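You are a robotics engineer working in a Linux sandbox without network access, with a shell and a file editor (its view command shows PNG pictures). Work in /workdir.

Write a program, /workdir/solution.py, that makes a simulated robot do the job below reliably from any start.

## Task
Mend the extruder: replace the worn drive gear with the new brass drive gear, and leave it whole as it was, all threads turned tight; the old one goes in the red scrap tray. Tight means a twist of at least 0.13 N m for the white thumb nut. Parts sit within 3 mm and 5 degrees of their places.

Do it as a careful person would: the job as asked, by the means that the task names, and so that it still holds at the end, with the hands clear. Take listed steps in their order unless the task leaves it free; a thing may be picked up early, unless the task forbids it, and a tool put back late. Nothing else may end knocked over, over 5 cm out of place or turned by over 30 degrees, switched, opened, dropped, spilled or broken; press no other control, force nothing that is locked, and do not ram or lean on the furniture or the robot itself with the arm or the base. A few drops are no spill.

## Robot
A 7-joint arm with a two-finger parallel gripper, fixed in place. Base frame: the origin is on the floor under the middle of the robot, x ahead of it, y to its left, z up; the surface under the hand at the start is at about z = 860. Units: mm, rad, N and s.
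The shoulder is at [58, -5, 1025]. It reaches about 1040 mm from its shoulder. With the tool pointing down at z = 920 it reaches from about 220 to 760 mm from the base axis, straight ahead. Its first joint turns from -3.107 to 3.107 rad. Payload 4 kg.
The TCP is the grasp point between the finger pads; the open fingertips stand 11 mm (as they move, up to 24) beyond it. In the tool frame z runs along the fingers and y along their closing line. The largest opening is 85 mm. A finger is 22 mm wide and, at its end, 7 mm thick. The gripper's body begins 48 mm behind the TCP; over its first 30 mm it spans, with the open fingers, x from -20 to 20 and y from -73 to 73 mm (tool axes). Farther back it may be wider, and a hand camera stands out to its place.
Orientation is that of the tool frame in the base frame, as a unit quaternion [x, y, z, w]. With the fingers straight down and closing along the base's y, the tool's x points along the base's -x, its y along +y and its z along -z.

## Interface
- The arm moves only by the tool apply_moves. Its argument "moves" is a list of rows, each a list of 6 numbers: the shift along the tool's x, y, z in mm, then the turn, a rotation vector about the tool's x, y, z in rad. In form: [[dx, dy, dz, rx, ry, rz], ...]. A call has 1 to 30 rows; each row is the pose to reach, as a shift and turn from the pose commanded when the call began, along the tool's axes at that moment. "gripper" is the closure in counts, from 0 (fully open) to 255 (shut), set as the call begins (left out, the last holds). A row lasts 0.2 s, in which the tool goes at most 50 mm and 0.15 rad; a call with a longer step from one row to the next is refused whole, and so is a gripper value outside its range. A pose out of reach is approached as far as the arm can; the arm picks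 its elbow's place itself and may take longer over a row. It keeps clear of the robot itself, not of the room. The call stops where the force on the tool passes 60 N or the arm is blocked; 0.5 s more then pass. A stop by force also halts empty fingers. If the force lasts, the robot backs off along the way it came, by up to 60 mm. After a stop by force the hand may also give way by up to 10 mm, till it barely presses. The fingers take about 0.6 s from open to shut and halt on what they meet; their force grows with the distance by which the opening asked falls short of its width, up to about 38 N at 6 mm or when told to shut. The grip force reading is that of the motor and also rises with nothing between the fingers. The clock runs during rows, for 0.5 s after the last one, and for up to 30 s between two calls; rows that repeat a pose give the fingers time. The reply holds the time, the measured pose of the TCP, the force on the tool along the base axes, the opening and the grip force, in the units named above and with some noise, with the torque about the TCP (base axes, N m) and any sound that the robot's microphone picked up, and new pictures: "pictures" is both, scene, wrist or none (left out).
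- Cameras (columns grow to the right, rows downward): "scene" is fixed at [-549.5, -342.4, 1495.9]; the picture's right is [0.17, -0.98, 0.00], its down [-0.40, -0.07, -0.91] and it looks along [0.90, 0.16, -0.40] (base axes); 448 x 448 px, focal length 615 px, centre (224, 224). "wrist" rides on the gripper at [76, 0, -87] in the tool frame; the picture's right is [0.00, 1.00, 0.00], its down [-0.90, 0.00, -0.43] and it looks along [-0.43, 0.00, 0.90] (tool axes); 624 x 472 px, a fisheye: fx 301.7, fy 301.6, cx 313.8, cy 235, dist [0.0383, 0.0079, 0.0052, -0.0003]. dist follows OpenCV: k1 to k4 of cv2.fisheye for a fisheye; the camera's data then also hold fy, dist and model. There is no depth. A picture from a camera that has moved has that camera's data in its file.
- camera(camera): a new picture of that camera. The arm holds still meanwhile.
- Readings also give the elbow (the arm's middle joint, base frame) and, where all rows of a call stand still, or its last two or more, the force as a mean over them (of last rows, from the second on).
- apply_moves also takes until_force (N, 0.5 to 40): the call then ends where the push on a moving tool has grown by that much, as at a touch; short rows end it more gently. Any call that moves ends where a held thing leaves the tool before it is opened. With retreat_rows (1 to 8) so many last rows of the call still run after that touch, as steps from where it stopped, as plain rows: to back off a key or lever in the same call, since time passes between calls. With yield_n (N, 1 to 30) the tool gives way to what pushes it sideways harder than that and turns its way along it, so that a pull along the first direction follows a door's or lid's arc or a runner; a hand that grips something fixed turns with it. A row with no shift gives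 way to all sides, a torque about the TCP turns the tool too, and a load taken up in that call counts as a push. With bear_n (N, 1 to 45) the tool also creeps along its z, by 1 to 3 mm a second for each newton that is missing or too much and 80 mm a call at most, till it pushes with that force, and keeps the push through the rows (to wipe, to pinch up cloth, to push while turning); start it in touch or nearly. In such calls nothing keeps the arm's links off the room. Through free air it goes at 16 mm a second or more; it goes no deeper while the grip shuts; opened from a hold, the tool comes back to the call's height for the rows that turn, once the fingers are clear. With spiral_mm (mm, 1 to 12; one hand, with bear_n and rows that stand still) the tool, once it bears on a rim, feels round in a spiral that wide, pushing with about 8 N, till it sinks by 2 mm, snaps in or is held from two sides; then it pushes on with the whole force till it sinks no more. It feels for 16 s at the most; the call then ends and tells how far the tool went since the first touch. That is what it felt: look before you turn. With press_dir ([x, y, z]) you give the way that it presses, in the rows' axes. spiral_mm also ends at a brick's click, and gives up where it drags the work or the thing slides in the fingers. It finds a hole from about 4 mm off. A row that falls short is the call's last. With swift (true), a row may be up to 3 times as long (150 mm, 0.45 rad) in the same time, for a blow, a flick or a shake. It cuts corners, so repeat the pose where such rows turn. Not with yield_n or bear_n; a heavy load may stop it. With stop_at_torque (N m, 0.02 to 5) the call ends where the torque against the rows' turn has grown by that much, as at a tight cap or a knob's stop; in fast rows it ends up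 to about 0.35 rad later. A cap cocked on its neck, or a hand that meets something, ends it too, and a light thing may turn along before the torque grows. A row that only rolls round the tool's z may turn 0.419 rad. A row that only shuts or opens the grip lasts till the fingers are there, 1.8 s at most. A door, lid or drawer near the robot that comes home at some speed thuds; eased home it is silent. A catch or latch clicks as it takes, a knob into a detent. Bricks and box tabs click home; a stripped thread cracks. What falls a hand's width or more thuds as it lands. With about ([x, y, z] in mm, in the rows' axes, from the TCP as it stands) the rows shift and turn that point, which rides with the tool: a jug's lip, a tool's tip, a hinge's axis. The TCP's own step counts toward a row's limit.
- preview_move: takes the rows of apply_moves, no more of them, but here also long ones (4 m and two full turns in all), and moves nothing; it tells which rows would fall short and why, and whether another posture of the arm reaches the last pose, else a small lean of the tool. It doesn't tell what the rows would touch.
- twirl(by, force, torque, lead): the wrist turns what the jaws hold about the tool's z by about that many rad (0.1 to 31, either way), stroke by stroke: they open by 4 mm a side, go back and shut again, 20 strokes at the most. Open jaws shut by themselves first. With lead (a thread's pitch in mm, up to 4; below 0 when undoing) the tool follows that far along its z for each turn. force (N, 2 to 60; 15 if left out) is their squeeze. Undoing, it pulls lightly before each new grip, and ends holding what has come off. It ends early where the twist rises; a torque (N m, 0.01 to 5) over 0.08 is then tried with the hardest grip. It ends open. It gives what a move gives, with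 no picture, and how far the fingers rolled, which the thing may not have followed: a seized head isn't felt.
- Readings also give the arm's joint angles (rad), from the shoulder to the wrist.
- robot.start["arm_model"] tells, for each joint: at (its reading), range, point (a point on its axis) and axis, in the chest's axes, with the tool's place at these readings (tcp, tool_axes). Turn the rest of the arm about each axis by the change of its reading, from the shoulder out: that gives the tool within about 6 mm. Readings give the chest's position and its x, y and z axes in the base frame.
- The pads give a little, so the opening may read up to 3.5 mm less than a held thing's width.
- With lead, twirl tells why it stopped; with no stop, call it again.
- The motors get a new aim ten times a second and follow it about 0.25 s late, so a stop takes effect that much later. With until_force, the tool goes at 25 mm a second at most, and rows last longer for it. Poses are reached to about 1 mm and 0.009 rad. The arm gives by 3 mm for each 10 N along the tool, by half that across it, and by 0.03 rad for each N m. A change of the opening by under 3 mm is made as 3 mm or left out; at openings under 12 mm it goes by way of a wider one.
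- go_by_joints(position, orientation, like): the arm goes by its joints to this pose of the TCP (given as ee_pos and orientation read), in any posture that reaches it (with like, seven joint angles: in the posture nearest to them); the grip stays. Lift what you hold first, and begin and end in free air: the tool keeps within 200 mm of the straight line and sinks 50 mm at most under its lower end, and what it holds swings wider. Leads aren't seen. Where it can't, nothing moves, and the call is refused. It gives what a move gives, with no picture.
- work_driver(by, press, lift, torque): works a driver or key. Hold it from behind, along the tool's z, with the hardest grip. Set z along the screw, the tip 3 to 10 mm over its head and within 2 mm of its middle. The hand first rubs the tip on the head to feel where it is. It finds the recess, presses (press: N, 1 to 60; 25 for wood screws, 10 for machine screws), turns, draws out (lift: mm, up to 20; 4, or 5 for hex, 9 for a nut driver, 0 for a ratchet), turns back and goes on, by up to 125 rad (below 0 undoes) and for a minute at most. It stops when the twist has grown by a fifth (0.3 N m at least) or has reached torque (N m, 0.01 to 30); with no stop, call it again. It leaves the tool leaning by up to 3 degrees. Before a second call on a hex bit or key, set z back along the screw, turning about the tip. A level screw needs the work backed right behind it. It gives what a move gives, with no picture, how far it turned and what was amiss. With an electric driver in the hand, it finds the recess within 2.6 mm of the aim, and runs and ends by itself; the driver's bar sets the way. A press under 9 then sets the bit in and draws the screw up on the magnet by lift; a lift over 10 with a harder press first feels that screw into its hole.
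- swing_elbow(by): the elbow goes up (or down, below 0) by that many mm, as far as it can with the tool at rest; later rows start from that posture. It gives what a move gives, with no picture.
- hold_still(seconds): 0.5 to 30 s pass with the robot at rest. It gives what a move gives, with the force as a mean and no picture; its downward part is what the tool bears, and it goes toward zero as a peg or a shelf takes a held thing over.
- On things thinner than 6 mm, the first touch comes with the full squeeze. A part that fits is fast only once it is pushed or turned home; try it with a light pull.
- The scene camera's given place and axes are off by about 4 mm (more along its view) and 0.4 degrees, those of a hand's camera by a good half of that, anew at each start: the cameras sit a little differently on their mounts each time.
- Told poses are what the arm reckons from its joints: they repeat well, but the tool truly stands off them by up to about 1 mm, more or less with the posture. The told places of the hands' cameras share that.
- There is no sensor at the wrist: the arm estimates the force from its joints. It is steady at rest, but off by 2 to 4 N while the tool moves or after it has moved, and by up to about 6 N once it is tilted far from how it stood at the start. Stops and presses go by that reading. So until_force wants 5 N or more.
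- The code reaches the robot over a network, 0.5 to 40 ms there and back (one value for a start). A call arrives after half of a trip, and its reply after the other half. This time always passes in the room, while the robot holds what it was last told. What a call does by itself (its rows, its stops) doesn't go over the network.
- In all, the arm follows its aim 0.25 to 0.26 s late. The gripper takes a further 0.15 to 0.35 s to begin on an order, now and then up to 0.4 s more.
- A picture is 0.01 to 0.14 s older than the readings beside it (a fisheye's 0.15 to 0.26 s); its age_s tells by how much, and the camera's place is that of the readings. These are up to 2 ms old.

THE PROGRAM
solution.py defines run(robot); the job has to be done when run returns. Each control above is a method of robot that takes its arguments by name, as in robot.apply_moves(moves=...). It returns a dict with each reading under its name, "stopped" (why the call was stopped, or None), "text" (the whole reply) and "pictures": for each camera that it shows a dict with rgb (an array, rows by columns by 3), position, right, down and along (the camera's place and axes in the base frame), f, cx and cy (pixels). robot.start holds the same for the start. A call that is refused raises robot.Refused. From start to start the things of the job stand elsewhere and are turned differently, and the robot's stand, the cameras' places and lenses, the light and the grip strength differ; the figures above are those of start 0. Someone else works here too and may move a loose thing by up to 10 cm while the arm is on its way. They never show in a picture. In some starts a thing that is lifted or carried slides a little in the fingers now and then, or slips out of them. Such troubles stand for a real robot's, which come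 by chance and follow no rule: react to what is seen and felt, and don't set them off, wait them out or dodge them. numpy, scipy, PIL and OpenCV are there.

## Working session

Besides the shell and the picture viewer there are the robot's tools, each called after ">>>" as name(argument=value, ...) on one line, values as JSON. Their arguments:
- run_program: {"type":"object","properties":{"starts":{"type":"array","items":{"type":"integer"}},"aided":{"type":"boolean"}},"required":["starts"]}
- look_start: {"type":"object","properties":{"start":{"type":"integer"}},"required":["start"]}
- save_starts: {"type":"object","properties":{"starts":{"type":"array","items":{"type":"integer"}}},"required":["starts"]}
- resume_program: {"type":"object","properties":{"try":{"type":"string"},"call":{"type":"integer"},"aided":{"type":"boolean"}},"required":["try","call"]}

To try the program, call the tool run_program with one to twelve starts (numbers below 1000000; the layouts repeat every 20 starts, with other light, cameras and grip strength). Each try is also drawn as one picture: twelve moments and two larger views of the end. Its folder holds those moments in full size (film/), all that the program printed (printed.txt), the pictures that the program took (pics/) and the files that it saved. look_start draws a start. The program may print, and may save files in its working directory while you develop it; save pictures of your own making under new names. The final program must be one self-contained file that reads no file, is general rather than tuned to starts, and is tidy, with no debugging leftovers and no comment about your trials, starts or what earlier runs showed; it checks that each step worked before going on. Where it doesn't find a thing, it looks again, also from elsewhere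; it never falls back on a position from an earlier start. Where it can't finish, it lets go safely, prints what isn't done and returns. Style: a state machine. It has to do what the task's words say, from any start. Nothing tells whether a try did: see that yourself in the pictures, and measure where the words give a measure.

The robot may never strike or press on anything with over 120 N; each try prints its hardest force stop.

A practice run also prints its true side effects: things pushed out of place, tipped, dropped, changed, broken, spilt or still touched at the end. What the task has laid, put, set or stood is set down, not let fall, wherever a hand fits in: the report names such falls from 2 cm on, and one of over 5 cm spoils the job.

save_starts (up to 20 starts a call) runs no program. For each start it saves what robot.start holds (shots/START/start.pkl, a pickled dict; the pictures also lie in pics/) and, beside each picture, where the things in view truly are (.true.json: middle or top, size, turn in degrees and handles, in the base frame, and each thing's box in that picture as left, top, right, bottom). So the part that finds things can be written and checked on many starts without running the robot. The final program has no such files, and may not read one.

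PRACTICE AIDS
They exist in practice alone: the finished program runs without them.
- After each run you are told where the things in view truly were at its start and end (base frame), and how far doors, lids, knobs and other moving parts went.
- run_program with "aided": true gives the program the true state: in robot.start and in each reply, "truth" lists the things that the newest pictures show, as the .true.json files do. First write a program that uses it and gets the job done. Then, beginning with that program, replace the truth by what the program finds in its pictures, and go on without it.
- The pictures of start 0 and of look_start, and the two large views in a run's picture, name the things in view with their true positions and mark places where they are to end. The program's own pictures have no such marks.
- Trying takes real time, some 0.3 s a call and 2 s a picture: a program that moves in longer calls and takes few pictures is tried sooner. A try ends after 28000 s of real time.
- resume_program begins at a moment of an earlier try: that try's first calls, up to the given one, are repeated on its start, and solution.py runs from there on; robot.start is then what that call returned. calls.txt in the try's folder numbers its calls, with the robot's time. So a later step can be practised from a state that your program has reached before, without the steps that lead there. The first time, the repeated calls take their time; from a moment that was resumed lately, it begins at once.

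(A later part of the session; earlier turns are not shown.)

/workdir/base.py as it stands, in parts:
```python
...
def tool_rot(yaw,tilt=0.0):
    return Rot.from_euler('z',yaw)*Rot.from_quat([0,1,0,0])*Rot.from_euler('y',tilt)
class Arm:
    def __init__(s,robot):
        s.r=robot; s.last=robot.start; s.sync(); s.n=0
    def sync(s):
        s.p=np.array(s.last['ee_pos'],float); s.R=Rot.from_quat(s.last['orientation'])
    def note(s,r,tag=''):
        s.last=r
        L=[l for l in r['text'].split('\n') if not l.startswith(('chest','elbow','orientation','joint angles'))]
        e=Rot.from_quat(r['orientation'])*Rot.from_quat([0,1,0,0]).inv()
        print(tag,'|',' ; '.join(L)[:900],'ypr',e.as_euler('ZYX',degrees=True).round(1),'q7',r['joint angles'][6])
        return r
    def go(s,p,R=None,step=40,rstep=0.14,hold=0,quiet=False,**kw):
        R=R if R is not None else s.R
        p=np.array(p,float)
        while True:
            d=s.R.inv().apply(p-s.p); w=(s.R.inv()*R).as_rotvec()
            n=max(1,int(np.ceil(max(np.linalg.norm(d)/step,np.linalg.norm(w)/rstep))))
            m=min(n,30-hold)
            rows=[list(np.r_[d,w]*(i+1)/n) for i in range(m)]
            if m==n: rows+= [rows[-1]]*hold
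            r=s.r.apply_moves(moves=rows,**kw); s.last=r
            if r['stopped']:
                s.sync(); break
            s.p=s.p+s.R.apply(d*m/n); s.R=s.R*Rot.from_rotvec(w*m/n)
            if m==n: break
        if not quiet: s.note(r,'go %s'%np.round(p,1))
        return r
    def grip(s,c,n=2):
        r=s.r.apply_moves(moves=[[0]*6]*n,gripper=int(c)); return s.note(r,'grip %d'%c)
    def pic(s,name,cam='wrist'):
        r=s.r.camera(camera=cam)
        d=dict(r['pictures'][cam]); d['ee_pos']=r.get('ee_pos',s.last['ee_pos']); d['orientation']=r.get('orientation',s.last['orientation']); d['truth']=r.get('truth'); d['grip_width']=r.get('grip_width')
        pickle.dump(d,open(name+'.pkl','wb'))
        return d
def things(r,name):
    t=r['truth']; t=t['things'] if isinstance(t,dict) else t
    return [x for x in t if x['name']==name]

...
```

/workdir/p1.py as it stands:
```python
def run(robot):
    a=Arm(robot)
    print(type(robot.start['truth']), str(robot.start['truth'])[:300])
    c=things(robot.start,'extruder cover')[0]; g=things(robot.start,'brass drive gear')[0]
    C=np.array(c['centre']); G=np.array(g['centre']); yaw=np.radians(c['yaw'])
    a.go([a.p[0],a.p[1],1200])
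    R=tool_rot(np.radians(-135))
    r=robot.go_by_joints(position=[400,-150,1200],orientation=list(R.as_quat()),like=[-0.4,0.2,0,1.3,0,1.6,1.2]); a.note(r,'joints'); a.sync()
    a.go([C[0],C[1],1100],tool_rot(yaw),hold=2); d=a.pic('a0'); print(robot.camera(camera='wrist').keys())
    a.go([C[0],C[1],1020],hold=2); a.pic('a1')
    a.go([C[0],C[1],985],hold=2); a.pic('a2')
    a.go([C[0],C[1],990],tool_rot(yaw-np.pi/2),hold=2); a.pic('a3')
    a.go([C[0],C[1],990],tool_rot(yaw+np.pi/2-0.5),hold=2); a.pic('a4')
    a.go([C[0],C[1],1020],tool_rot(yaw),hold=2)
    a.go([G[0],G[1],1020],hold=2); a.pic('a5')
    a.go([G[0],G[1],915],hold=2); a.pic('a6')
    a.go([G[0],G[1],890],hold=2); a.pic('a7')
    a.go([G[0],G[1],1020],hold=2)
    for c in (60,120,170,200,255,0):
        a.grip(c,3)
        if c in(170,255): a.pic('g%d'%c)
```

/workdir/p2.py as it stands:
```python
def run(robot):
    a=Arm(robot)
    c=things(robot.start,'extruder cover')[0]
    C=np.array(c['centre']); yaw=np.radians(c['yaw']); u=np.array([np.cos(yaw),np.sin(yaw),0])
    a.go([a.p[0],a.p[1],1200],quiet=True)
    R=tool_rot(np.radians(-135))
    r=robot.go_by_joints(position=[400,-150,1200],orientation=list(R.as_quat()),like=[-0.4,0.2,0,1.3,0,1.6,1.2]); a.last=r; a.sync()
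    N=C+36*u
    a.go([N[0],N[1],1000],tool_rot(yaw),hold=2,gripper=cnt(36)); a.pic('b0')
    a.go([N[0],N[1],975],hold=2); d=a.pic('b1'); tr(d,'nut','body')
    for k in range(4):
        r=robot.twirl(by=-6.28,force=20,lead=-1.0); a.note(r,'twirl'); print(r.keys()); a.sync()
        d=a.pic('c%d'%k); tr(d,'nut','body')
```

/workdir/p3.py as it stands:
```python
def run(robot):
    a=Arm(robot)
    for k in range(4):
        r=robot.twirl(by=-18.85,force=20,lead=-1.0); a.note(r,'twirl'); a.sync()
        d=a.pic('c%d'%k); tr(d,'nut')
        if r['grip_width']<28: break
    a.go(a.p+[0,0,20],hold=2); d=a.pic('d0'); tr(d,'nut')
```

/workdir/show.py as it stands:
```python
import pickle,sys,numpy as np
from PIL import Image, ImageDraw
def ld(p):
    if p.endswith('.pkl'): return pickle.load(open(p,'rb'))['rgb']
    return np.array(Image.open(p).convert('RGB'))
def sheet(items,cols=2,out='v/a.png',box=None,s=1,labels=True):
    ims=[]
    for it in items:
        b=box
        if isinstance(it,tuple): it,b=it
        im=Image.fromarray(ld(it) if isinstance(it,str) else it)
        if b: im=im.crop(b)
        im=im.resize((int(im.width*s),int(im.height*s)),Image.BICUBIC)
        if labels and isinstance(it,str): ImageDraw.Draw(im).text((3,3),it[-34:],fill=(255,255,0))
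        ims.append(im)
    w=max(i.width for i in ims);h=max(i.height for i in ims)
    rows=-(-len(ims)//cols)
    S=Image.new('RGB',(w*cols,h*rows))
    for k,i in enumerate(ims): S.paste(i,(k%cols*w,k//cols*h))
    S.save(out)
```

>>> resume_program(try="003_start0", call=13, aided=true)

```text
start 0: the program ran to its end; ended at 245 s after 4 calls; force stops 0; side effects: ext nut1 is still touched; picture: runs/004_start0/film.png
truly, at the start (base frame, mm): extruder body middle [607.0, -134.0, 914.0], turned -125.0 degrees; brass drive gear middle [438.0, -268.0, 877.0], turned -135.0 degrees; extruder cover middle [614.0, -138.0, 945.0], turned -125.0 degrees; white thumb nut middle [634.0, -108.0, 955.0], turned -125.0 degrees; white thumb nut middle [593.0, -168.0, 955.0], turned -125.0 degrees; worn drive gear middle [619.0, -130.0, 931.0], turned -125.0 degrees; red scrap tray top [388.0, -360.0, 873.0], turned -135.0 degrees; scrap tray middle [388.0, -360.0, 881.0], turned -135.0 degrees; extruder kit board middle [541.0, -209.0, 868.0], turned -135.0 degrees; extruder leaflet middle [691.0, -337.0, 980.0], turned -135.0 degrees; amplifier board middle [523.0, -509.0, 865.0], turned -135.0 degrees; relay board middle [463.0, -569.0, 865.0], turned -135.0 degrees
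truly, at the end (base frame, mm): extruder body middle [607.0, -134.0, 914.0], turned -124.0 degrees; brass drive gear middle [438.0, -268.0, 877.0], turned -135.0 degrees; extruder cover middle [614.0, -139.0, 945.0], turned -124.0 degrees; white thumb nut middle [634.0, -109.0, 955.0], turned -124.0 degrees; white thumb nut middle [593.0, -168.0, 987.0], turned -27.0 degrees; worn drive gear middle [619.0, -130.0, 931.0], turned -125.0 degrees; red scrap tray top [388.0, -360.0, 873.0], turned -135.0 degrees; extruder kit board middle [541.0, -209.0, 868.0], turned -135.0 degrees; extruder leaflet middle [691.0, -337.0, 980.0], turned -135.0 degrees; motor test stand flywheel middle [890.0, -168.0, 920.0], turned to -0.0 degrees (shut 0.0, open 360.0); scrap tray middle [388.0, -360.0, 881.0], turned -135.0 degrees; motor test stand middle [898.0, -176.0, 897.0], turned -135.0 degrees; amplifier board middle [523.0, -509.0, 865.0], turned -135.0 degrees; potentiometer middle [868.0, 57.0, 873.0], turned -35.0 degrees; iron lead middle [635.0, -578.0, 867.0]; relay board middle [463.0, -569.0, 865.0], turned -135.0 degrees
truly, parts that move: motor test stand flywheel turns from 0 (shut) to 360 (open) degrees: -0 at the start, -0 to -0 on the way, -0 at the end
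twirl | t: 244.2 ; ee_pos: [593.4, -168.7, 988.0] ; force: [-0.6, -0.2, -1.1] ; ft_torque: [0.14, 0.03, -0.07] ; grip_width: 22.9 ; grip_force: 37.6 ; fingers rolled: -14.312 ; strokes: 6 ; stopped: it has come off its thread and is still held ypr [-25.9   1.   -0.2] q7 2.754
   T white thumb nut [634.0, -109.0, 955.0] -124.0 0 [949.0, 962.0]
   T white thumb nut [593.0, -168.0, 967.0] -27.0 2 [960.0, 973.0]
go [ 593.4 -168.7 1008. ] | t: 245.3 ; ee_pos: [592.9, -168.1, 1008.0] ; force: [-0.5, -0.4, 0.2] ; mean force: [-0.57, -0.22, 0.49] ; ft_torque: [0.36, -0.17, -0.03] ; grip_width: 22.9 ; grip_force: 38.0 ; joints allow a turn about the tool's z of: [6.283, -0.349] ypr [-25.9   1.   -0.2] q7 2.765
   T white thumb nut [634.0, -109.0, 955.0] -124.0 0 [949.0, 962.0]
   T white thumb nut [593.0, -168.0, 987.0] -27.0 2 [980.0, 994.0]
```

```bash
cd /workdir; ls -l --time-style=full-iso p1.py p2.py p3.py runs/*/printed.txt runs/003_start0/*.pkl runs/004_start0/*.pkl| cut -c24-; python3 -c "
from show import *
d='runs/003_start0/'
sheet([d+'b0.pkl',d+'b1.pkl',d+'c3.pkl','runs/004_start0/d0.pkl'],2,box=(200,180,430,400),s=3)
"; head -c 1500 runs/003_start0/printed.txt
```

```text
t   1140 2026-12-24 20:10:58.411197855 +0000 p1.py
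t    705 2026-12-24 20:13:58.888563020 +0000 p2.py
t    270 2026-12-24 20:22:31.069086402 +0000 p3.py
t   9198 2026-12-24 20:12:56.272560379 +0000 runs/002_start0/printed.txt
t 886608 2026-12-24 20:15:02.897845125 +0000 runs/003_start0/b0.pkl
t 886541 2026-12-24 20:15:05.853716939 +0000 runs/003_start0/b1.pkl
t 886541 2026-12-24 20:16:47.794451153 +0000 runs/003_start0/c0.pkl
t 886541 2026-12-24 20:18:26.431401474 +0000 runs/003_start0/c1.pkl
t 886541 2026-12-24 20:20:04.055684050 +0000 runs/003_start0/c2.pkl
t 886541 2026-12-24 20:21:41.085332751 +0000 runs/003_start0/c3.pkl
t   3570 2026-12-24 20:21:41.085332751 +0000 runs/003_start0/printed.txt
t 886541 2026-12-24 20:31:36.454303072 +0000 runs/004_start0/c0.pkl
t 886541 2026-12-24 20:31:40.712303097 +0000 runs/004_start0/d0.pkl
t    846 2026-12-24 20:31:40.712303097 +0000 runs/004_start0/printed.txt
go [ 593.4 -167.5 1000. ] | t: 14.4 ; ee_pos: [594.1, -166.0, 1000.2] ; force: [-0.5, 1.4, -0.6] ; mean force: [0.07, 1.12, -0.49] ; ft_torque: [-0.15, 0.18, 0.33] ; grip_width: 36.3 ; grip_force: 0.1 ; joints allow a turn about the tool's z of: [4.887, -2.094] ypr [-1.248e+02  1.000e-01  1.000e-01] q7 1.257
go [ 593.4 -167.5  975. ] | t: 15.6 ; ee_pos: [594.2, -166.0, 975.5] ; force: [-0.2, 1.3, -0.9] ; mean force: [0.02, 1.35, -1.18] ; ft_torque: [0.25, 0.06, 0.19] ; grip_width: 36.3 ; grip_force: 0.1 ; joints allow a turn about the tool's z of: [4.887, -2.269] ypr [-1.248e+02  1.000e-01  1.000e-01] q7 1.255
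   T extruder body [607.0, -134.0, 914.0] -125.0 0 [869.0, 960.0]
   T white thumb nut [634.0, -108.0, 955.0] -125.0 0 [949.0, 962.0]
   T white thumb nut [593.0, -168.0, 955.0] -125.0 0 [949.0, 962.0]
twirl | t: 55.9 ; ee_pos: [593.4, -168.5, 976.6] ; force: [-0.6, 0.9, -1.0] ; mean force: [-0.59, 1.01, -0.97] ; ft_torque: [0.03, 0.15, -0.04] ; grip_width: 34.9 ; grip_force: 0.1 ; fingers rolled: -6.283 ; strokes: 4 ypr [-125.7    0.2   -0.6] q7 1.22
dict_keys(['stopped', 'text', 't', 'ee_pos', 'orientation', 'force', 'mean force', 'ft_torque', 'grip_width', 'grip_force', 'joint angles', 'elbow', 'chest position', 'chest axes', 'fingers rolled', 'strokes', 'truth', 'pictures'])
   T extruder body [607.0, -134.0, 914.0] -125.0 0 [869.0, 960.0]
   T white thumb nut [634.0, -109.0, 955.0] -125.0 0 [949.0, 962.0]
   T white thumb nut [593.0, -168.0, 956.0] -126.0 0 [950.0,
```

View /workdir/v/a.png

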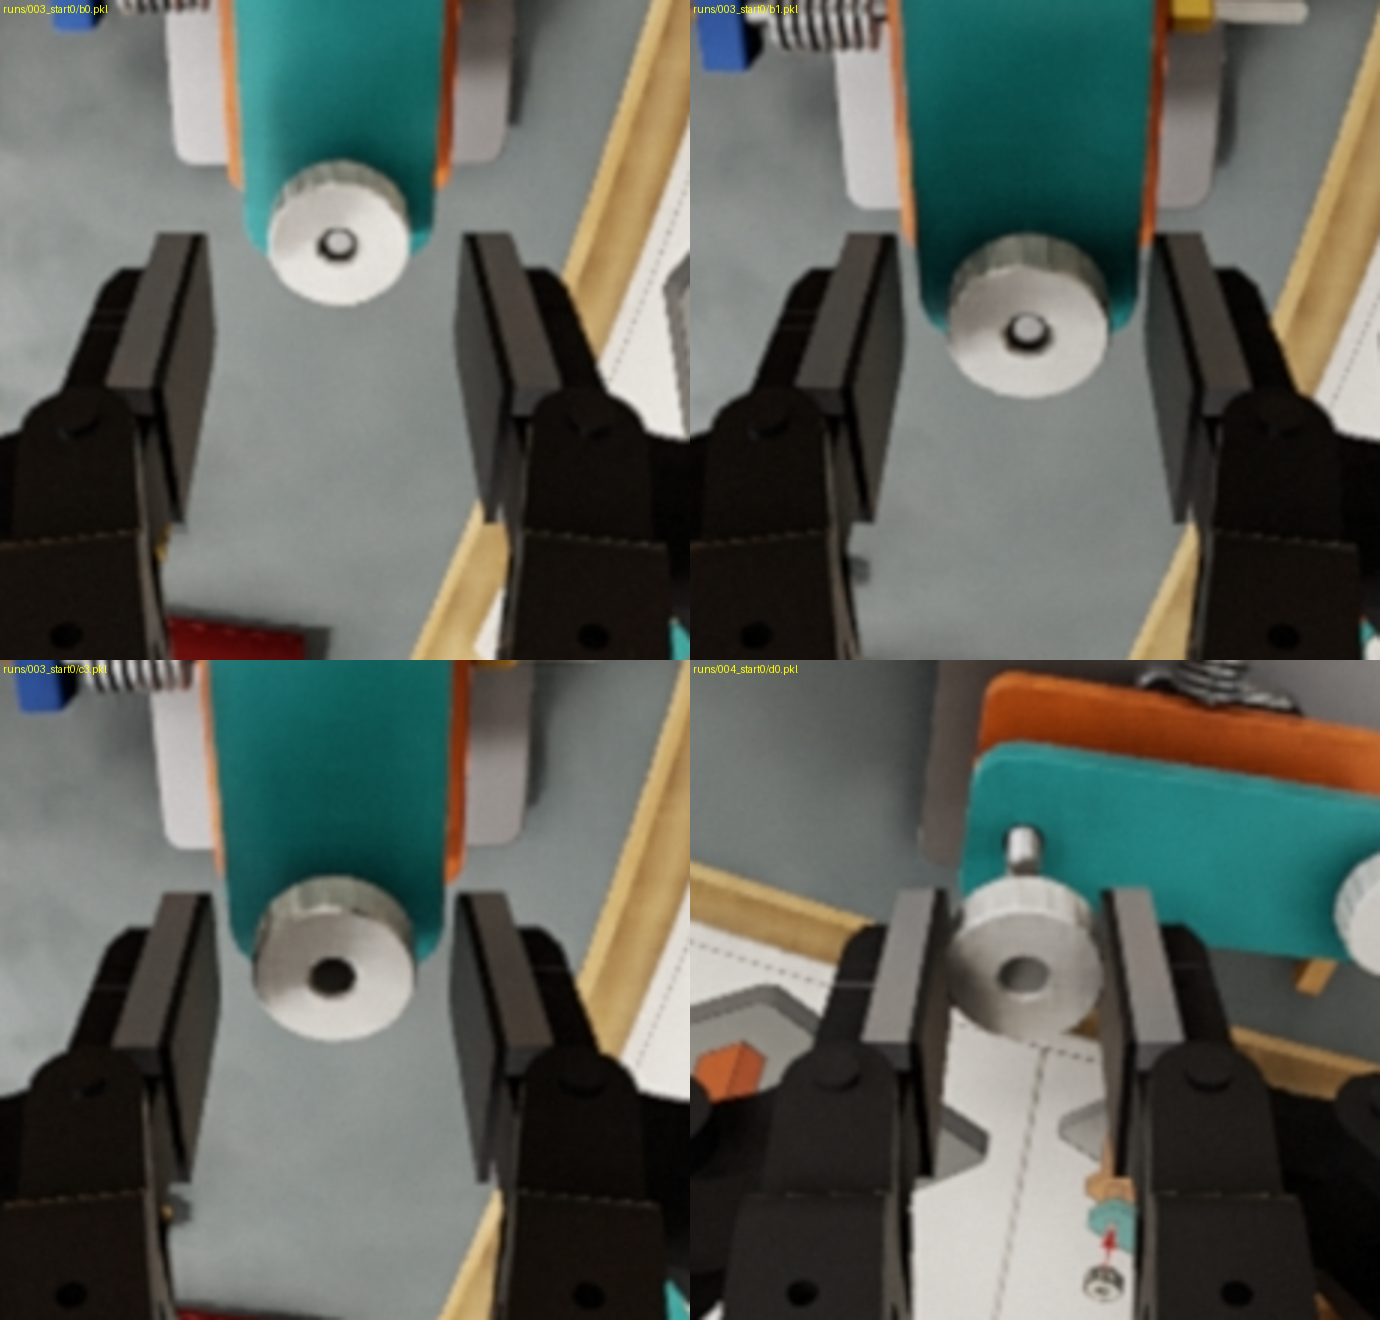

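```bash
cd /workdir; python3 - <<'E'
s=open('base.py').read()
s=s.replace("""            s.p=s.p+s.R.apply(d*m/n); s.R=s.R*Rot.from_rotvec(w*m/n)
""","""            s.sync()
""")
s=s.replace("""    def grip(s""","""    def roll(s,ang,pre=0,**kw):
        n=int(np.ceil(abs(ang)/0.41))
        rows=[[0]*6]*pre+[[0,0,0,0,0,ang*(i+1)/n] for i in range(n)]
        r=s.r.apply_moves(moves=rows,**kw); s.last=r; s.sync(); return s.note(r,'roll %.2f'%ang)
    def grip(s""")
open('base.py','w').write(s)
E
cat > p4.py <<'E'
def run(robot):
    a=Arm(robot)
    c=things(robot.start,'extruder cover')[0]; g=things(robot.start,'brass drive gear')[0]
    C=np.array(c['centre']); G=np.array(g['centre']); yaw=np.radians(c['yaw']); u=np.array([np.cos(yaw),np.sin(yaw),0])
    a.go([a.p[0],a.p[1],1200],quiet=True)
    R=tool_rot(np.radians(-135))
    r=robot.go_by_joints(position=[480,-200,1200],orientation=list(R.as_quat()),like=[-0.4,0.2,0,1.3,0,1.6,1.2]); a.note(r,'j'); a.sync()
    a.pic('ov')
    a.go([C[0],C[1],1100],tool_rot(yaw),hold=1); a.pic('k0')
    a.go([C[0],C[1],1000],hold=1); a.pic('k1')
    a.roll(-1.2); a.pic('k2')
    a.roll(2.7); a.pic('k3')
    a.roll(1.6); a.pic('k4')
    a.roll(-3.1); a.pic('k5')
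    a.go([G[0],G[1],1000],tool_rot(np.radians(g['yaw'])),hold=1); a.pic('g0')
    a.go([G[0],G[1],915],hold=1); a.pic('g1')
E
cat base.py p4.py > solution.py
```

```text
(no output)
```

>>> run_program(starts=[2,4,7,10,15,18], aided=true)

```text
start 2: the program ran to its end; ended at 23 s after 19 calls; force stops 0; side effects: none; picture: runs/005_start2/film.png
truly, at the start (base frame, mm): extruder body middle [557.0, -236.0, 914.0], turned -146.0 degrees; brass drive gear middle [470.0, -298.0, 877.0], turned -135.0 degrees; idler bearing middle [551.0, -249.0, 931.0], turned -146.0 degrees; extruder cover middle [561.0, -242.0, 945.0], turned -146.0 degrees; white thumb nut middle [591.0, -222.0, 955.0], turned -146.0 degrees; white thumb nut middle [532.0, -263.0, 955.0], turned -146.0 degrees; worn drive gear middle [570.0, -237.0, 931.0], turned -146.0 degrees; red scrap tray top [420.0, -389.0, 873.0], turned -135.0 degrees
truly, at the end (base frame, mm): extruder body middle [557.0, -236.0, 914.0], turned -146.0 degrees; brass drive gear middle [470.0, -298.0, 877.0], turned -135.0 degrees; idler bearing middle [551.0, -249.0, 931.0], turned -146.0 degrees; extruder cover middle [561.0, -242.0, 945.0], turned -146.0 degrees; white thumb nut middle [591.0, -222.0, 955.0], turned -146.0 degrees; white thumb nut middle [532.0, -263.0, 955.0], turned -146.0 degrees; worn drive gear middle [570.0, -237.0, 931.0], turned -146.0 degrees; red scrap tray top [420.0, -389.0, 873.0], turned -135.0 degrees; scrap tray middle [420.0, -389.0, 881.0], turned -135.0 degrees; extruder kit board middle [573.0, -238.0, 868.0], turned -135.0 degrees; extruder leaflet middle [726.0, -372.0, 980.0], turned -135.0 degrees; amplifier board middle [559.0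, -544.0, 865.0], turned -135.0 degrees; relay board middle [499.0, -604.0, 865.0], turned -135.0 degrees; terminal block middle [425.0, -657.0, 867.0], turned 25.0 degrees; iron lead middle [670.0, -613.0, 867.0]; solder reel middle [520.0, -732.0, 874.0], turned -45.0 degrees
truly, parts that move: motor test stand flywheel turns from 0 (shut) to 360 (open) degrees: -0 at the start, -0 to -0 on the way, -0 at the end
j | t: 8.4 ; ee_pos: [480.0, -200.2, 1200.0] ; force: [0.6, 0.7, -1.3] ; ft_torque: [0.1, 0.14, 0.03] ; grip_width: 85.3 ; grip_force: 0.1 ypr [-135.     0.3   -0. ] q7 1.283
go [ 561. -242. 1100.] | t: 10.0 ; ee_pos: [560.6, -242.8, 1099.1] ; force: [-0.5, -0.7, -0.2] ; ft_torque: [0.18, -0.21, 0.07] ; grip_width: 85.3 ; grip_force: 0.0 ; joints allow a turn about the tool's z of: [4.538, -2.094] ypr [-145.9   -0.3    0.2] q7 1.11
go [ 561. -242. 1000.] | t: 11.3 ; ee_pos: [561.1, -241.1, 1000.2] ; force: [0.7, 1.0, -0.3] ; ft_torque: [0.0, 0.11, 0.0] ; grip_width: 85.3 ; grip_force: 0.1 ; joints allow a turn about the tool's z of: [4.712, -2.269] ypr [-146.    -0.3    0. ] q7 1.115
roll -1.20 | t: 12.7 ; ee_pos: [561.0, -241.2, 1001.1] ; force: [1.0, 0.7, -1.5] ; ft_torque: [0.04, 0.13, -0.02] ; grip_width: 85.3 ; grip_force: 0.1 ; joints allow a turn about the tool's z of: [5.585, -1.396] ypr [-77.1  -0.2  -0. ] q7 1.92
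roll 2.70 | t: 15.3 ; ee_pos: [561.4, -240.9, 1001.2] ; force: [1.6, -0.1, -1.1] ; ft_torque: [0.13, 0.32, 0.02] ; grip_width: 85.3 ; grip_force: 0.2 ; joints allow a turn about the tool's z of: [3.316, -3.316] ypr [ 1.278e+02 -1.000e-01  3.000e-01] q7 0.061
roll 1.60 | t: 17.4 ; ee_pos: [561.0, -240.8, 1000.6] ; force: [0.0, -0.7, -0.5] ; ft_torque: [0.15, -0.12, -0.04] ; grip_width: 85.3 ; grip_force: 0.1 ; joints allow a turn about the tool's z of: [1.745, -4.887] ypr [36.   0.3 -0.3] q7 -1.422
roll -3.10 | t: 20.5 ; ee_pos: [560.9, -241.7, 1001.1] ; force: [0.6, 0.0, -0.2] ; ft_torque: [0.15, 0.01, -0.08] ; grip_width: 85.3 ; grip_force: 0.2 ; joints allow a turn about the tool's z of: [4.189, -2.618] ypr [-1.46e+02 -1.00e-01 -0.00e+00] q7 0.689
go [ 470. -298. 1000.] | t: 21.9 ; ee_pos: [470.5, -297.3, 999.8] ; force: [1.1, 0.6, -0.4] ; ft_torque: [-0.01, 0.31, -0.03] ; grip_width: 85.3 ; grip_force: 0.1 ; joints allow a turn about the tool's z of: [4.538, -2.443] ypr [-135.1   -0.2    0.3] q7 1.0
go [ 470. -298.  915.] | t: 23.3 ; ee_pos: [469.8, -298.1, 914.6] ; force: [2.2, 0.6, 0.6] ; ft_torque: [0.02, 0.36, 0.15] ; grip_width: 85.3 ; grip_force: 0.1 ; joints allow a turn about the tool's z of: [5.236, -2.443] ypr [-135.1   -0.3    0.2] q7 0.927

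start 4: the program ran to its end; ended at 28 s after 19 calls; force stops 0; side effects: none; picture: runs/005_start4/film.png
truly, at the start (base frame, mm): extruder body middle [640.0, -252.0, 914.0], turned -143.0 degrees; brass drive gear middle [455.0, -373.0, 877.0], turned -137.0 degrees; idler bearing middle [634.0, -266.0, 931.0], turned -143.0 degrees; extruder cover middle [644.0, -258.0, 945.0], turned -143.0 degrees; white thumb nut middle [673.0, -237.0, 955.0], turned -143.0 degrees; white thumb nut middle [615.0, -280.0, 955.0], turned -143.0 degrees; worn drive gear middle [652.0, -252.0, 931.0], turned -143.0 degrees; red scrap tray top [403.0, -463.0, 873.0], turned -137.0 degrees; scrap tray middle [403.0, -463.0, 881.0], turned -137.0 degrees; extruder kit board middle [559.0, -315.0, 868.0], turned -137.0 degrees
truly, at the end (base frame, mm): extruder body middle [640.0, -252.0, 914.0], turned -143.0 degrees; brass drive gear middle [474.0, -422.0, 877.0], turned -151.0 degrees; idler bearing middle [634.0, -266.0, 931.0], turned -143.0 degrees; extruder cover middle [644.0, -258.0, 945.0], turned -143.0 degrees; white thumb nut middle [673.0, -237.0, 955.0], turned -143.0 degrees; white thumb nut middle [615.0, -280.0, 955.0], turned -143.0 degrees; worn drive gear middle [652.0, -252.0, 931.0], turned -143.0 degrees; red scrap tray top [403.0, -463.0, 873.0], turned -137.0 degrees; scrap tray middle [403.0, -463.0, 881.0], turned -137.0 degrees; extruder kit board middle [559.0, -315.0, 868.0], turned -137.0 degrees; extruder leaflet middle [691.0, -478.0, 980.0], turned -135.0 degrees; relay board middle [463.0, -711.0, 865.0], turned -135.0 degrees; terminal block middle [389.0, -764.0, 867.0], turned 25.0 degrees
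truly, parts that move: motor test stand flywheel turns from 0 (shut) to 360 (open) degrees: -0 at the start, -0 to -0 on the way, -0 at the end; cell tester test button slides from 0 (shut) to 2 (open) mm: -0 at the start, -0 to -0 on the way, -0 at the end
j | t: 11.0 ; ee_pos: [480.2, -199.6, 1200.1] ; force: [-0.7, 0.6, -2.0] ; ft_torque: [-0.1, -0.05, -0.07] ; grip_width: 85.2 ; grip_force: 0.0 ypr [-135.    -0.    -0.3] q7 1.262
go [ 644. -258. 1100.] | t: 12.9 ; ee_pos: [627.2, -252.8, 1108.8] ; force: [0.3, -0.2, -0.7] ; ft_torque: [0.0, 0.21, -0.05] ; grip_width: 85.2 ; grip_force: 0.0 ; out of reach, approached as far as the arm can: row 6 (row 6: joint 6 at its end (1 is at the shoulder); short by 20.0 mm and 0.017 rad) ; joints allow a turn about the tool's z of: [4.189, -1.92] ypr [-1.423e+02  1.000e-01  1.000e-01] q7 1.087
go [ 644. -258. 1000.] | t: 14.4 ; ee_pos: [644.1, -258.1, 1000.6] ; force: [0.8, 0.2, -0.8] ; ft_torque: [-0.17, 0.38, -0.01] ; grip_width: 85.2 ; grip_force: 0.1 ; joints allow a turn about the tool's z of: [4.363, -2.094] ypr [-1.423e+02  1.000e-01  1.000e-01] q7 1.108
roll -1.20 | t: 16.0 ; ee_pos: [644.1, -258.2, 1001.3] ; force: [0.0, 0.5, -0.2] ; ft_torque: [-0.14, 0.16, 0.05] ; grip_width: 85.2 ; grip_force: 0.0 ; joints allow a turn about the tool's z of: [5.411, -1.047] ypr [-73.4  -0.4   0.4] q7 2.063
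roll 2.70 | t: 19.0 ; ee_pos: [644.9, -258.2, 1000.8] ; force: [2.2, 0.4, -0.8] ; ft_torque: [-0.19, 0.45, -0.13] ; grip_width: 85.2 ; grip_force: 0.0 ; joints allow a turn about the tool's z of: [2.967, -3.491] ypr [ 1.316e+02  6.000e-01 -1.000e-01] q7 -0.229
roll 1.60 | t: 21.1 ; ee_pos: [644.4, -258.7, 1000.9] ; force: [0.5, -0.2, 0.5] ; ft_torque: [-0.08, 0.2, -0.13] ; grip_width: 85.2 ; grip_force: 0.0 ; joints allow a turn about the tool's z of: [1.396, -5.061] ypr [39.9 -0.  -0.3] q7 -1.763
roll -3.10 | t: 24.4 ; ee_pos: [644.5, -258.9, 1000.6] ; force: [0.1, 0.7, -0.2] ; ft_torque: [-0.23, 0.15, -0.17] ; grip_width: 85.2 ; grip_force: 0.1 ; joints allow a turn about the tool's z of: [4.189, -2.269] ypr [-1.419e+02  1.000e-01  5.000e-01] q7 0.876
go [ 455. -373. 1000.] | t: 26.5 ; ee_pos: [453.8, -371.4, 1000.5] ; force: [0.3, 0.8, -0.9] ; ft_torque: [-0.29, 0.2, -0.1] ; grip_width: 85.2 ; grip_force: 0.1 ; joints allow a turn about the tool's z of: [4.712, -2.094] ypr [-1.372e+02  1.000e-01 -1.000e-01] q7 1.173
go [ 455. -373.  915.] | t: 27.8 ; ee_pos: [455.4, -372.4, 914.2] ; force: [0.9, 0.7, -2.6] ; ft_torque: [-0.14, 0.34, -0.22] ; grip_width: 85.2 ; grip_force: 0.1 ; joints allow a turn about the tool's z of: [5.236, -2.269] ypr [-1.372e+02  1.000e-01 -2.000e-01] q7 1.112

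start 7: the program ran to its end; ended at 21 s after 19 calls; force stops 0; side effects: none; picture: runs/005_start7/film.png
truly, at the start (base frame, mm): extruder body middle [517.0, -284.0, 914.0], turned -167.0 degrees; brass drive gear middle [341.0, -411.0, 877.0], turned -136.0 degrees; idler bearing middle [506.0, -295.0, 931.0], turned -167.0 degrees; extruder cover middle [518.0, -292.0, 945.0], turned -167.0 degrees; white thumb nut middle [553.0, -284.0, 955.0], turned -167.0 degrees; white thumb nut middle [483.0, -300.0, 955.0], turned -167.0 degrees; worn drive gear middle [528.0, -290.0, 931.0], turned -167.0 degrees
truly, at the end (base frame, mm): extruder body middle [517.0, -284.0, 914.0], turned -167.0 degrees; brass drive gear middle [341.0, -411.0, 877.0], turned -136.0 degrees; idler bearing middle [506.0, -295.0, 931.0], turned -167.0 degrees; extruder cover middle [518.0, -292.0, 945.0], turned -167.0 degrees; white thumb nut middle [553.0, -284.0, 955.0], turned -167.0 degrees; white thumb nut middle [483.0, -300.0, 955.0], turned -167.0 degrees; worn drive gear middle [528.0, -290.0, 931.0], turned -167.0 degrees; red scrap tray top [289.0, -502.0, 873.0], turned -136.0 degrees; scrap tray middle [289.0, -502.0, 881.0], turned -136.0 degrees; extruder kit board middle [445.0, -353.0, 868.0], turned -136.0 degrees; amplifier board middle [453.0, -650.0, 865.0], turned -135.0 degrees; extruder leaflet middle [620.0, -478.0, 980.0], turned -135.0 degrees; relay board middle [393.0, -710.0, 865.0], turned -135.0 degrees; terminal block middle [319.0, -764.0, 867.0], turned 25.0 degrees; iron lead middle [564.0, -719.0, 867.0]; solder reel middle [414.0, -838.0, 874.0], turned -45.0 degrees
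truly, parts that move: motor test stand flywheel turns from 0 (shut) to 360 (open) degrees: -0 at the start, -0 to -0 on the way, -0 at the end; bench supply volts dial turns from 0 (shut) to 180 (open) degrees: 0 at the start, 0 to 0 on the way, 0 at the end; cell tester test button slides from 0 (shut) to 2 (open) mm: -0 at the start, -0 to -0 on the way, -0 at the end
j | t: 5.6 ; ee_pos: [480.3, -200.0, 1199.6] ; force: [-0.7, -0.5, -1.6] ; ft_torque: [0.16, -0.2, 0.11] ; grip_width: 85.3 ; grip_force: 0.0 ypr [-1.349e+02  2.000e-01  1.000e-01] q7 1.274
go [ 518. -292. 1100.] | t: 7.4 ; ee_pos: [517.0, -292.7, 1099.9] ; force: [-0.1, -0.3, 0.4] ; ft_torque: [0.14, -0.08, 0.19] ; grip_width: 85.3 ; grip_force: 0.0 ; joints allow a turn about the tool's z of: [4.363, -2.443] ypr [-1.674e+02 -5.000e-01 -1.000e-01] q7 0.874
go [ 518. -292. 1000.] | t: 8.7 ; ee_pos: [518.3, -291.2, 1000.0] ; force: [-1.2, -0.6, -0.1] ; ft_torque: [0.27, -0.28, 0.19] ; grip_width: 85.3 ; grip_force: 0.0 ; joints allow a turn about the tool's z of: [4.538, -2.793] ypr [-1.673e+02 -2.000e-01  1.000e-01] q7 0.887
roll -1.20 | t: 10.1 ; ee_pos: [518.1, -291.6, 1000.4] ; force: [-1.4, -0.1, -1.2] ; ft_torque: [0.01, -0.37, 0.13] ; grip_width: 85.3 ; grip_force: 0.0 ; joints allow a turn about the tool's z of: [5.585, -1.571] ypr [-98.2  -0.3  -0.2] q7 1.696
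roll 2.70 | t: 12.7 ; ee_pos: [518.8, -291.2, 1000.5] ; force: [-0.7, -0.3, -1.4] ; ft_torque: [0.3, 0.01, 0.07] ; grip_width: 85.3 ; grip_force: 0.1 ; joints allow a turn about the tool's z of: [3.142, -3.665] ypr [106.5   0.2   0.3] q7 -0.169
roll 1.60 | t: 14.8 ; ee_pos: [518.0, -291.6, 1000.3] ; force: [-0.9, -0.3, -2.4] ; ft_torque: [0.14, -0.41, 0.2] ; grip_width: 85.3 ; grip_force: 0.0 ; joints allow a turn about the tool's z of: [1.396, -5.236] ypr [15.1  0.3 -0.3] q7 -1.637
roll -3.10 | t: 17.6 ; ee_pos: [518.3, -292.2, 1001.1] ; force: [-1.5, 0.3, -0.9] ; ft_torque: [0.23, -0.35, 0.12] ; grip_width: 85.3 ; grip_force: 0.1 ; joints allow a turn about the tool's z of: [4.014, -2.967] ypr [-1.668e+02 -1.000e-01  2.000e-01] q7 0.442
go [ 341. -411. 1000.] | t: 19.5 ; ee_pos: [340.5, -409.0, 998.9] ; force: [-0.5, -0.1, -0.8] ; ft_torque: [0.2, -0.08, 0.04] ; grip_width: 85.3 ; grip_force: 0.1 ; joints allow a turn about the tool's z of: [4.887, -2.094] ypr [-136.3    0.2   -0.4] q7 1.285
go [ 341. -411.  915.] | t: 20.8 ; ee_pos: [341.1, -411.2, 915.1] ; force: [-0.5, -1.3, -0.6] ; ft_torque: [0.3, -0.01, 0.24] ; grip_width: 85.3 ; grip_force: 0.1 ; joints allow a turn about the tool's z of: [5.585, -2.094] ypr [-1.365e+02  1.000e-01 -3.000e-01] q7 1.208

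start 10: the program ran to its end; ended at 26 s after 19 calls; force stops 0; side effects: none; picture: runs/005_start10/film.png
truly, at the start (base frame, mm): extruder body middle [375.0, -219.0, 914.0], turned -125.0 degrees; brass drive gear middle [242.0, -302.0, 877.0], turned -135.0 degrees; idler bearing middle [374.0, -233.0, 931.0], turned -125.0 degrees; extruder cover middle [382.0, -223.0, 945.0], turned -125.0 degrees; white thumb nut middle [402.0, -194.0, 955.0], turned -125.0 degrees; white thumb nut middle [361.0, -253.0, 955.0], turned -125.0 degrees; worn drive gear middle [387.0, -215.0, 931.0], turned -125.0 degrees; red scrap tray top [192.0, -393.0, 873.0], turned -135.0 degrees; scrap tray middle [192.0, -393.0, 881.0], turned -135.0 degrees; extruder kit board middle [345.0, -242.0, 868.0], turned -135.0 degrees; amplifier board middle [347.0, -544.0, 865.0], turned -135.0 degrees; relay board middle [287.0, -604.0, 865.0], turned -135.0 degrees; terminal block middle [212.0, -658.0, 867.0], turned 25.0 degrees; extruder leaflet middle [514.0, -372.0, 980.0], turned -135.0 degrees
truly, at the end (base frame, mm): extruder body middle [375.0, -219.0, 914.0], turned -125.0 degrees; brass drive gear middle [242.0, -302.0, 877.0], turned -135.0 degrees; idler bearing middle [374.0, -233.0, 931.0], turned -125.0 degrees; extruder cover middle [382.0, -223.0, 945.0], turned -125.0 degrees; white thumb nut middle [402.0, -194.0, 955.0], turned -125.0 degrees; white thumb nut middle [361.0, -253.0, 955.0], turned -125.0 degrees; worn drive gear middle [387.0, -215.0, 931.0], turned -125.0 degrees; red scrap tray top [192.0, -393.0, 873.0], turned -135.0 degrees; scrap tray middle [192.0, -393.0, 881.0], turned -135.0 degrees; extruder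 kit board middle [345.0, -242.0, 868.0], turned -135.0 degrees; amplifier board middle [347.0, -544.0, 865.0], turned -135.0 degrees; extruder leaflet middle [514.0, -372.0, 980.0], turned -135.0 degrees; relay board middle [287.0, -604.0, 865.0], turned -135.0 degrees; terminal block middle [212.0, -658.0, 867.0], turned 25.0 degrees; iron lead middle [458.0, -613.0, 867.0]; solder reel middle [308.0, -732.0, 874.0], turned -45.0 degrees
truly, parts that move: motor test stand flywheel turns from 0 (shut) to 360 (open) degrees: -0 at the start, -0 to -0 on the way, -0 at the end; bench supply power button slides from 0 (shut) to 2 (open) mm: -0 at the start, -0 to -0 on the way, -0 at the end
j | t: 10.2 ; ee_pos: [480.1, -200.1, 1199.3] ; force: [-0.5, -0.5, 0.8] ; ft_torque: [0.13, -0.19, 0.04] ; grip_width: 85.2 ; grip_force: 0.1 ypr [-135.1   -0.3    0. ] q7 1.255
go [ 382. -223. 1100.] | t: 11.8 ; ee_pos: [381.7, -223.1, 1100.9] ; force: [1.4, -0.8, 0.9] ; ft_torque: [0.3, 0.15, 0.14] ; grip_width: 85.2 ; grip_force: 0.0 ; joints allow a turn about the tool's z of: [5.585, -1.571] ypr [-1.249e+02  1.000e-01  1.000e-01] q7 1.599
go [ 382. -223. 1000.] | t: 13.2 ; ee_pos: [382.7, -222.0, 999.4] ; force: [1.2, 1.7, 1.4] ; ft_torque: [-0.12, 0.28, 0.09] ; grip_width: 85.2 ; grip_force: 0.0 ; joints allow a turn about the tool's z of: [5.76, -1.571] ypr [-1.25e+02  1.00e-01 -1.00e-01] q7 1.602
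roll -1.20 | t: 14.8 ; ee_pos: [382.9, -222.0, 999.0] ; force: [0.6, 2.7, 1.6] ; ft_torque: [-0.34, 0.12, -0.06] ; grip_width: 85.2 ; grip_force: 0.1 ; joints allow a turn about the tool's z of: [5.934, -1.396] ypr [-55.9   0.    0.3] q7 2.52
roll 2.70 | t: 17.5 ; ee_pos: [383.1, -222.0, 999.8] ; force: [1.0, -0.2, 2.7] ; ft_torque: [0.1, 0.06, 0.14] ; grip_width: 85.2 ; grip_force: 0.1 ; joints allow a turn about the tool's z of: [4.363, -2.793] ypr [ 1.491e+02  1.000e-01 -4.000e-01] q7 0.538
roll 1.60 | t: 19.4 ; ee_pos: [382.1, -222.8, 999.9] ; force: [1.5, 0.4, 2.3] ; ft_torque: [0.08, 0.21, 0.04] ; grip_width: 85.2 ; grip_force: 0.0 ; joints allow a turn about the tool's z of: [2.618, -4.363] ypr [57.2  0.1 -0.4] q7 -0.62
roll -3.10 | t: 22.3 ; ee_pos: [382.1, -222.3, 999.9] ; force: [0.7, -1.0, 1.3] ; ft_torque: [0.24, 0.11, 0.18] ; grip_width: 85.2 ; grip_force: 0.1 ; joints allow a turn about the tool's z of: [4.712, -2.618] ypr [-124.5    0.2   -0. ] q7 1.415
go [ 242. -302. 1000.] | t: 24.1 ; ee_pos: [241.5, -301.0, 999.6] ; force: [1.3, -0.2, 1.8] ; ft_torque: [0.31, 0.29, 0.03] ; grip_width: 85.2 ; grip_force: 0.0 ; joints allow a turn about the tool's z of: [4.887, -1.396] ypr [-1.353e+02  1.000e-01  0.000e+00] q7 1.735
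go [ 242. -302.  915.] | t: 25.5 ; ee_pos: [242.6, -301.7, 914.3] ; force: [1.2, -0.4, 4.7] ; ft_torque: [0.05, 0.29, 0.04] ; grip_width: 85.2 ; grip_force: 0.0 ; joints allow a turn about the tool's z of: [6.283, -2.618] ypr [-1.353e+02  1.000e-01 -1.000e-01] q7 1.672

start 15: the program ran to its end; ended at 29 s after 19 calls; force stops 0; side effects: none; picture: runs/005_start15/film.png
truly, at the start (base frame, mm): extruder body middle [556.0, -140.0, 914.0], turned -143.0 degrees; brass drive gear middle [400.0, -287.0, 877.0], turned -136.0 degrees; idler bearing middle [551.0, -154.0, 931.0], turned -143.0 degrees; extruder cover middle [561.0, -146.0, 945.0], turned -143.0 degrees; white thumb nut middle [589.0, -124.0, 955.0], turned -143.0 degrees; white thumb nut middle [532.0, -168.0, 955.0], turned -143.0 degrees; worn drive gear middle [569.0, -140.0, 931.0], turned -143.0 degrees; red scrap tray top [349.0, -378.0, 873.0], turned -136.0 degrees; extruder kit board middle [504.0, -229.0, 868.0], turned -136.0 degrees; extruder leaflet middle [655.0, -372.0, 980.0], turned -135.0 degrees; potentiometer middle [809.0, -87.0, 873.0], turned -45.0 degrees; scrap tray middle [349.0, -378.0, 881.0], turned -136.0 degrees
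truly, at the end (base frame, mm): extruder body middle [556.0, -140.0, 914.0], turned -143.0 degrees; brass drive gear middle [400.0, -287.0, 877.0], turned -136.0 degrees; idler bearing middle [551.0, -154.0, 931.0], turned -143.0 degrees; extruder cover middle [561.0, -146.0, 945.0], turned -143.0 degrees; white thumb nut middle [589.0, -124.0, 955.0], turned -143.0 degrees; white thumb nut middle [532.0, -168.0, 955.0], turned -143.0 degrees; worn drive gear middle [569.0, -140.0, 931.0], turned -143.0 degrees; red scrap tray top [349.0, -378.0, 873.0], turned -136.0 degrees; scrap tray middle [349.0, -378.0, 881.0], turned -136.0 degrees; extruder kit board middle [504.0, -229.0, 868.0], turned -136.0 degrees; extruder leaflet middle [655.0, -372.0, 980.0], turned -135.0 degrees; amplifier board middle [488.0, -544.0, 865.0], turned -135.0 degrees; relay board middle [428.0, -604.0, 865.0], turned -135.0 degrees; terminal block middle [354.0, -657.0, 867.0], turned 25.0 degrees; iron lead middle [600.0, -613.0, 867.0]; solder reel middle [449.0, -732.0, 874.0], turned -45.0 degrees
truly, parts that move: motor test stand flywheel turns from 0 (shut) to 360 (open) degrees: -0 at the start, -0 to -0 on the way, -0 at the end; cell tester test button slides from 0 (shut) to 2 (open) mm: -0 at the start, -0 to -0 on the way, -0 at the end
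j | t: 13.6 ; ee_pos: [480.1, -200.1, 1199.7] ; force: [1.5, 0.0, -0.1] ; ft_torque: [0.15, 0.28, -0.14] ; grip_width: 85.3 ; grip_force: 0.0 ypr [-135.1    0.2   -0.2] q7 1.262
go [ 561. -146. 1100.] | t: 15.2 ; ee_pos: [560.7, -146.3, 1099.8] ; force: [0.9, -3.5, -2.2] ; ft_torque: [0.48, 0.04, -0.21] ; grip_width: 85.3 ; grip_force: 0.0 ; joints allow a turn about the tool's z of: [4.363, -2.269] ypr [-143.2   -0.2    0.2] q7 0.962
go [ 561. -146. 1000.] | t: 16.5 ; ee_pos: [561.0, -145.7, 999.8] ; force: [0.2, -3.6, -0.2] ; ft_torque: [0.56, 0.04, -0.07] ; grip_width: 85.3 ; grip_force: 0.2 ; joints allow a turn about the tool's z of: [4.712, -2.793] ypr [-143.2   -0.2    0.2] q7 0.977
roll -1.20 | t: 18.1 ; ee_pos: [561.2, -146.0, 1000.2] ; force: [0.7, -1.6, -1.2] ; ft_torque: [0.24, 0.01, -0.19] ; grip_width: 85.3 ; grip_force: 0.0 ; joints allow a turn about the tool's z of: [5.934, -1.571] ypr [-74.1  -0.7   0.1] q7 1.772
roll 2.70 | t: 20.8 ; ee_pos: [561.2, -145.6, 999.9] ; force: [1.1, -1.4, -0.5] ; ft_torque: [0.34, 0.23, -0.03] ; grip_width: 85.3 ; grip_force: 0.1 ; joints allow a turn about the tool's z of: [3.316, -3.491] ypr [1.309e+02 0.000e+00 1.000e-01] q7 0.026
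roll 1.60 | t: 22.8 ; ee_pos: [560.9, -145.8, 1000.5] ; force: [0.7, -0.8, -0.5] ; ft_torque: [0.24, 0.13, -0.08] ; grip_width: 85.3 ; grip_force: 0.2 ; joints allow a turn about the tool's z of: [1.745, -5.061] ypr [39.3  0.2 -0.4] q7 -1.431
roll -3.10 | t: 25.6 ; ee_pos: [561.0, -145.9, 1000.6] ; force: [-0.8, -0.7, -0.4] ; ft_torque: [0.12, -0.22, -0.1] ; grip_width: 85.3 ; grip_force: 0.1 ; joints allow a turn about the tool's z of: [4.712, -2.793] ypr [-142.7   -0.     0.5] q7 0.606
go [ 400. -287. 1000.] | t: 27.5 ; ee_pos: [398.9, -286.4, 1000.4] ; force: [1.0, -1.1, -2.1] ; ft_torque: [0.25, 0.23, 0.09] ; grip_width: 85.3 ; grip_force: 0.1 ; joints allow a turn about the tool's z of: [4.712, -2.618] ypr [-1.363e+02 -1.000e-01 -1.000e-01] q7 1.121
go [ 400. -287.  915.] | t: 28.9 ; ee_pos: [399.9, -286.8, 914.4] ; force: [0.7, -2.0, -1.7] ; ft_torque: [0.38, 0.02, 0.01] ; grip_width: 85.3 ; grip_force: 0.1 ; joints allow a turn about the tool's z of: [5.585, -2.618] ypr [-1.363e+02 -1.000e-01 -1.000e-01] q7 1.047

start 18: the program ran to its end; ended at 27 s after 19 calls; force stops 0; side effects: none; picture: runs/005_start18/film.png
truly, at the start (base frame, mm): extruder body middle [516.0, -110.0, 914.0], turned -136.0 degrees; brass drive gear middle [369.0, -257.0, 877.0], turned -135.0 degrees; idler bearing middle [512.0, -124.0, 931.0], turned -136.0 degrees; extruder cover middle [521.0, -116.0, 945.0], turned -136.0 degrees; white thumb nut middle [547.0, -91.0, 955.0], turned -136.0 degrees; white thumb nut middle [495.0, -141.0, 955.0], turned -136.0 degrees; worn drive gear middle [529.0, -109.0, 931.0], turned -136.0 degrees; red scrap tray top [320.0, -350.0, 873.0], turned -135.0 degrees; extruder kit board middle [471.0, -196.0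, 868.0], turned -135.0 degrees; scrap tray middle [320.0, -350.0, 881.0], turned -135.0 degrees
truly, at the end (base frame, mm): extruder body middle [516.0, -110.0, 914.0], turned -136.0 degrees; brass drive gear middle [369.0, -257.0, 877.0], turned -135.0 degrees; idler bearing middle [512.0, -124.0, 931.0], turned -136.0 degrees; extruder cover middle [521.0, -116.0, 945.0], turned -136.0 degrees; white thumb nut middle [547.0, -91.0, 955.0], turned -136.0 degrees; white thumb nut middle [495.0, -141.0, 955.0], turned -136.0 degrees; worn drive gear middle [529.0, -109.0, 931.0], turned -136.0 degrees; red scrap tray top [320.0, -350.0, 873.0], turned -135.0 degrees; scrap tray middle [320.0, -350.0, 881.0], turned -135.0 degrees; extruder kit board middle [471.0, -196.0, 868.0], turned -135.0 degrees; extruder leaflet middle [585.0, -372.0, 980.0], turned -135.0 degrees; relay board middle [357.0, -604.0, 865.0], turned -135.0 degrees; terminal block middle [283.0, -657.0, 867.0], turned 25.0 degrees
truly, parts that move: motor test stand flywheel turns from 0 (shut) to 360 (open) degrees: -0 at the start, -0 to -0 on the way, -0 at the end; cell tester test button slides from 0 (shut) to 2 (open) mm: -0 at the start, -0 to -0 on the way, -0 at the end; cell tester spring contact slides from 0 (shut) to 4 (open) mm: -0 at the start, -0 to -0 on the way, -0 at the end
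j | t: 12.4 ; ee_pos: [480.2, -200.1, 1200.1] ; force: [-0.4, 0.4, 1.0] ; ft_torque: [-0.01, 0.01, 0.03] ; grip_width: 85.1 ; grip_force: 0.1 ypr [-1.35e+02 -1.00e-01  3.00e-01] q7 1.264
go [ 521. -116. 1100.] | t: 14.0 ; ee_pos: [520.9, -115.2, 1100.7] ; force: [-0.9, -0.7, 0.2] ; ft_torque: [0.14, -0.17, -0.24] ; grip_width: 85.1 ; grip_force: 0.2 ; joints allow a turn about the tool's z of: [4.887, -2.269] ypr [-136.     0.2   -0.4] q7 1.04
go [ 521. -116. 1000.] | t: 15.3 ; ee_pos: [521.0, -116.2, 999.2] ; force: [-0.3, 0.0, 0.6] ; ft_torque: [0.27, -0.17, 0.03] ; grip_width: 85.1 ; grip_force: 0.0 ; joints allow a turn about the tool's z of: [5.061, -2.967] ypr [-136.1    0.2   -0.5] q7 1.061
roll -1.20 | t: 16.8 ; ee_pos: [520.8, -116.9, 999.8] ; force: [-0.8, 0.3, -0.6] ; ft_torque: [0.3, -0.23, -0.02] ; grip_width: 85.1 ; grip_force: 0.0 ; joints allow a turn about the tool's z of: [6.109, -1.745] ypr [-67.3   0.3  -0. ] q7 1.855
roll 2.70 | t: 19.4 ; ee_pos: [520.9, -115.8, 999.6] ; force: [0.1, 0.9, -0.2] ; ft_torque: [0.04, 0.0, -0.1] ; grip_width: 85.1 ; grip_force: 0.0 ; joints allow a turn about the tool's z of: [3.491, -3.491] ypr [137.9  -0.2  -0.4] q7 0.124
roll 1.60 | t: 21.4 ; ee_pos: [521.3, -116.0, 999.9] ; force: [1.5, 0.8, -1.3] ; ft_torque: [0.05, 0.18, -0.1] ; grip_width: 85.1 ; grip_force: 0.1 ; joints allow a turn about the tool's z of: [1.92, -5.061] ypr [46.1 -0.3  0.2] q7 -1.267
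roll -3.10 | t: 24.1 ; ee_pos: [520.9, -116.5, 1000.1] ; force: [-0.8, -0.3, 0.5] ; ft_torque: [0.31, -0.2, 0.05] ; grip_width: 85.1 ; grip_force: 0.1 ; joints allow a turn about the tool's z of: [4.189, -2.967] ypr [-135.8    0.3   -0.2] q7 0.717
go [ 369. -257. 1000.] | t: 26.1 ; ee_pos: [368.3, -256.7, 1000.3] ; force: [-0.3, 0.1, -0.1] ; ft_torque: [-0.04, -0.14, -0.23] ; grip_width: 85.1 ; grip_force: 0.0 ; joints allow a turn about the tool's z of: [4.538, -2.793] ypr [-1.353e+02 -3.000e-01 -1.000e-01] q7 1.206
go [ 369. -257.  915.] | t: 27.4 ; ee_pos: [369.4, -256.1, 915.1] ; force: [-0.2, 0.2, 0.2] ; ft_torque: [0.1, -0.04, 0.06] ; grip_width: 85.1 ; grip_force: 0.0 ; joints allow a turn about the tool's z of: [5.76, -2.793] ypr [-135.3   -0.4   -0.2] q7 1.115
```

```bash
cd /workdir; ls -l --time-style=full-iso runs/*/ov.pkl runs/*/g1.pkl | cut -c30-
```

```text
55 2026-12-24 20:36:56.708400125 +0000 runs/005_start10/g1.pkl
72 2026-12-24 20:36:25.836889804 +0000 runs/005_start10/ov.pkl
55 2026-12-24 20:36:25.658896777 +0000 runs/005_start15/g1.pkl
42 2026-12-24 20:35:53.286981862 +0000 runs/005_start15/ov.pkl
95 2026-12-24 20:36:59.232749041 +0000 runs/005_start18/g1.pkl
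51 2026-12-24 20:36:28.397908066 +0000 runs/005_start18/ov.pkl
55 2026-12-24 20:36:20.437397472 +0000 runs/005_start2/g1.pkl
42 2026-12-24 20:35:48.966709372 +0000 runs/005_start2/ov.pkl
95 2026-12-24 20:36:25.761798850 +0000 runs/005_start4/g1.pkl
42 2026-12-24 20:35:50.817808356 +0000 runs/005_start4/ov.pkl
55 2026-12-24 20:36:19.164165361 +0000 runs/005_start7/g1.pkl
18 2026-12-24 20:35:45.837526274 +0000 runs/005_start7/ov.pkl
```

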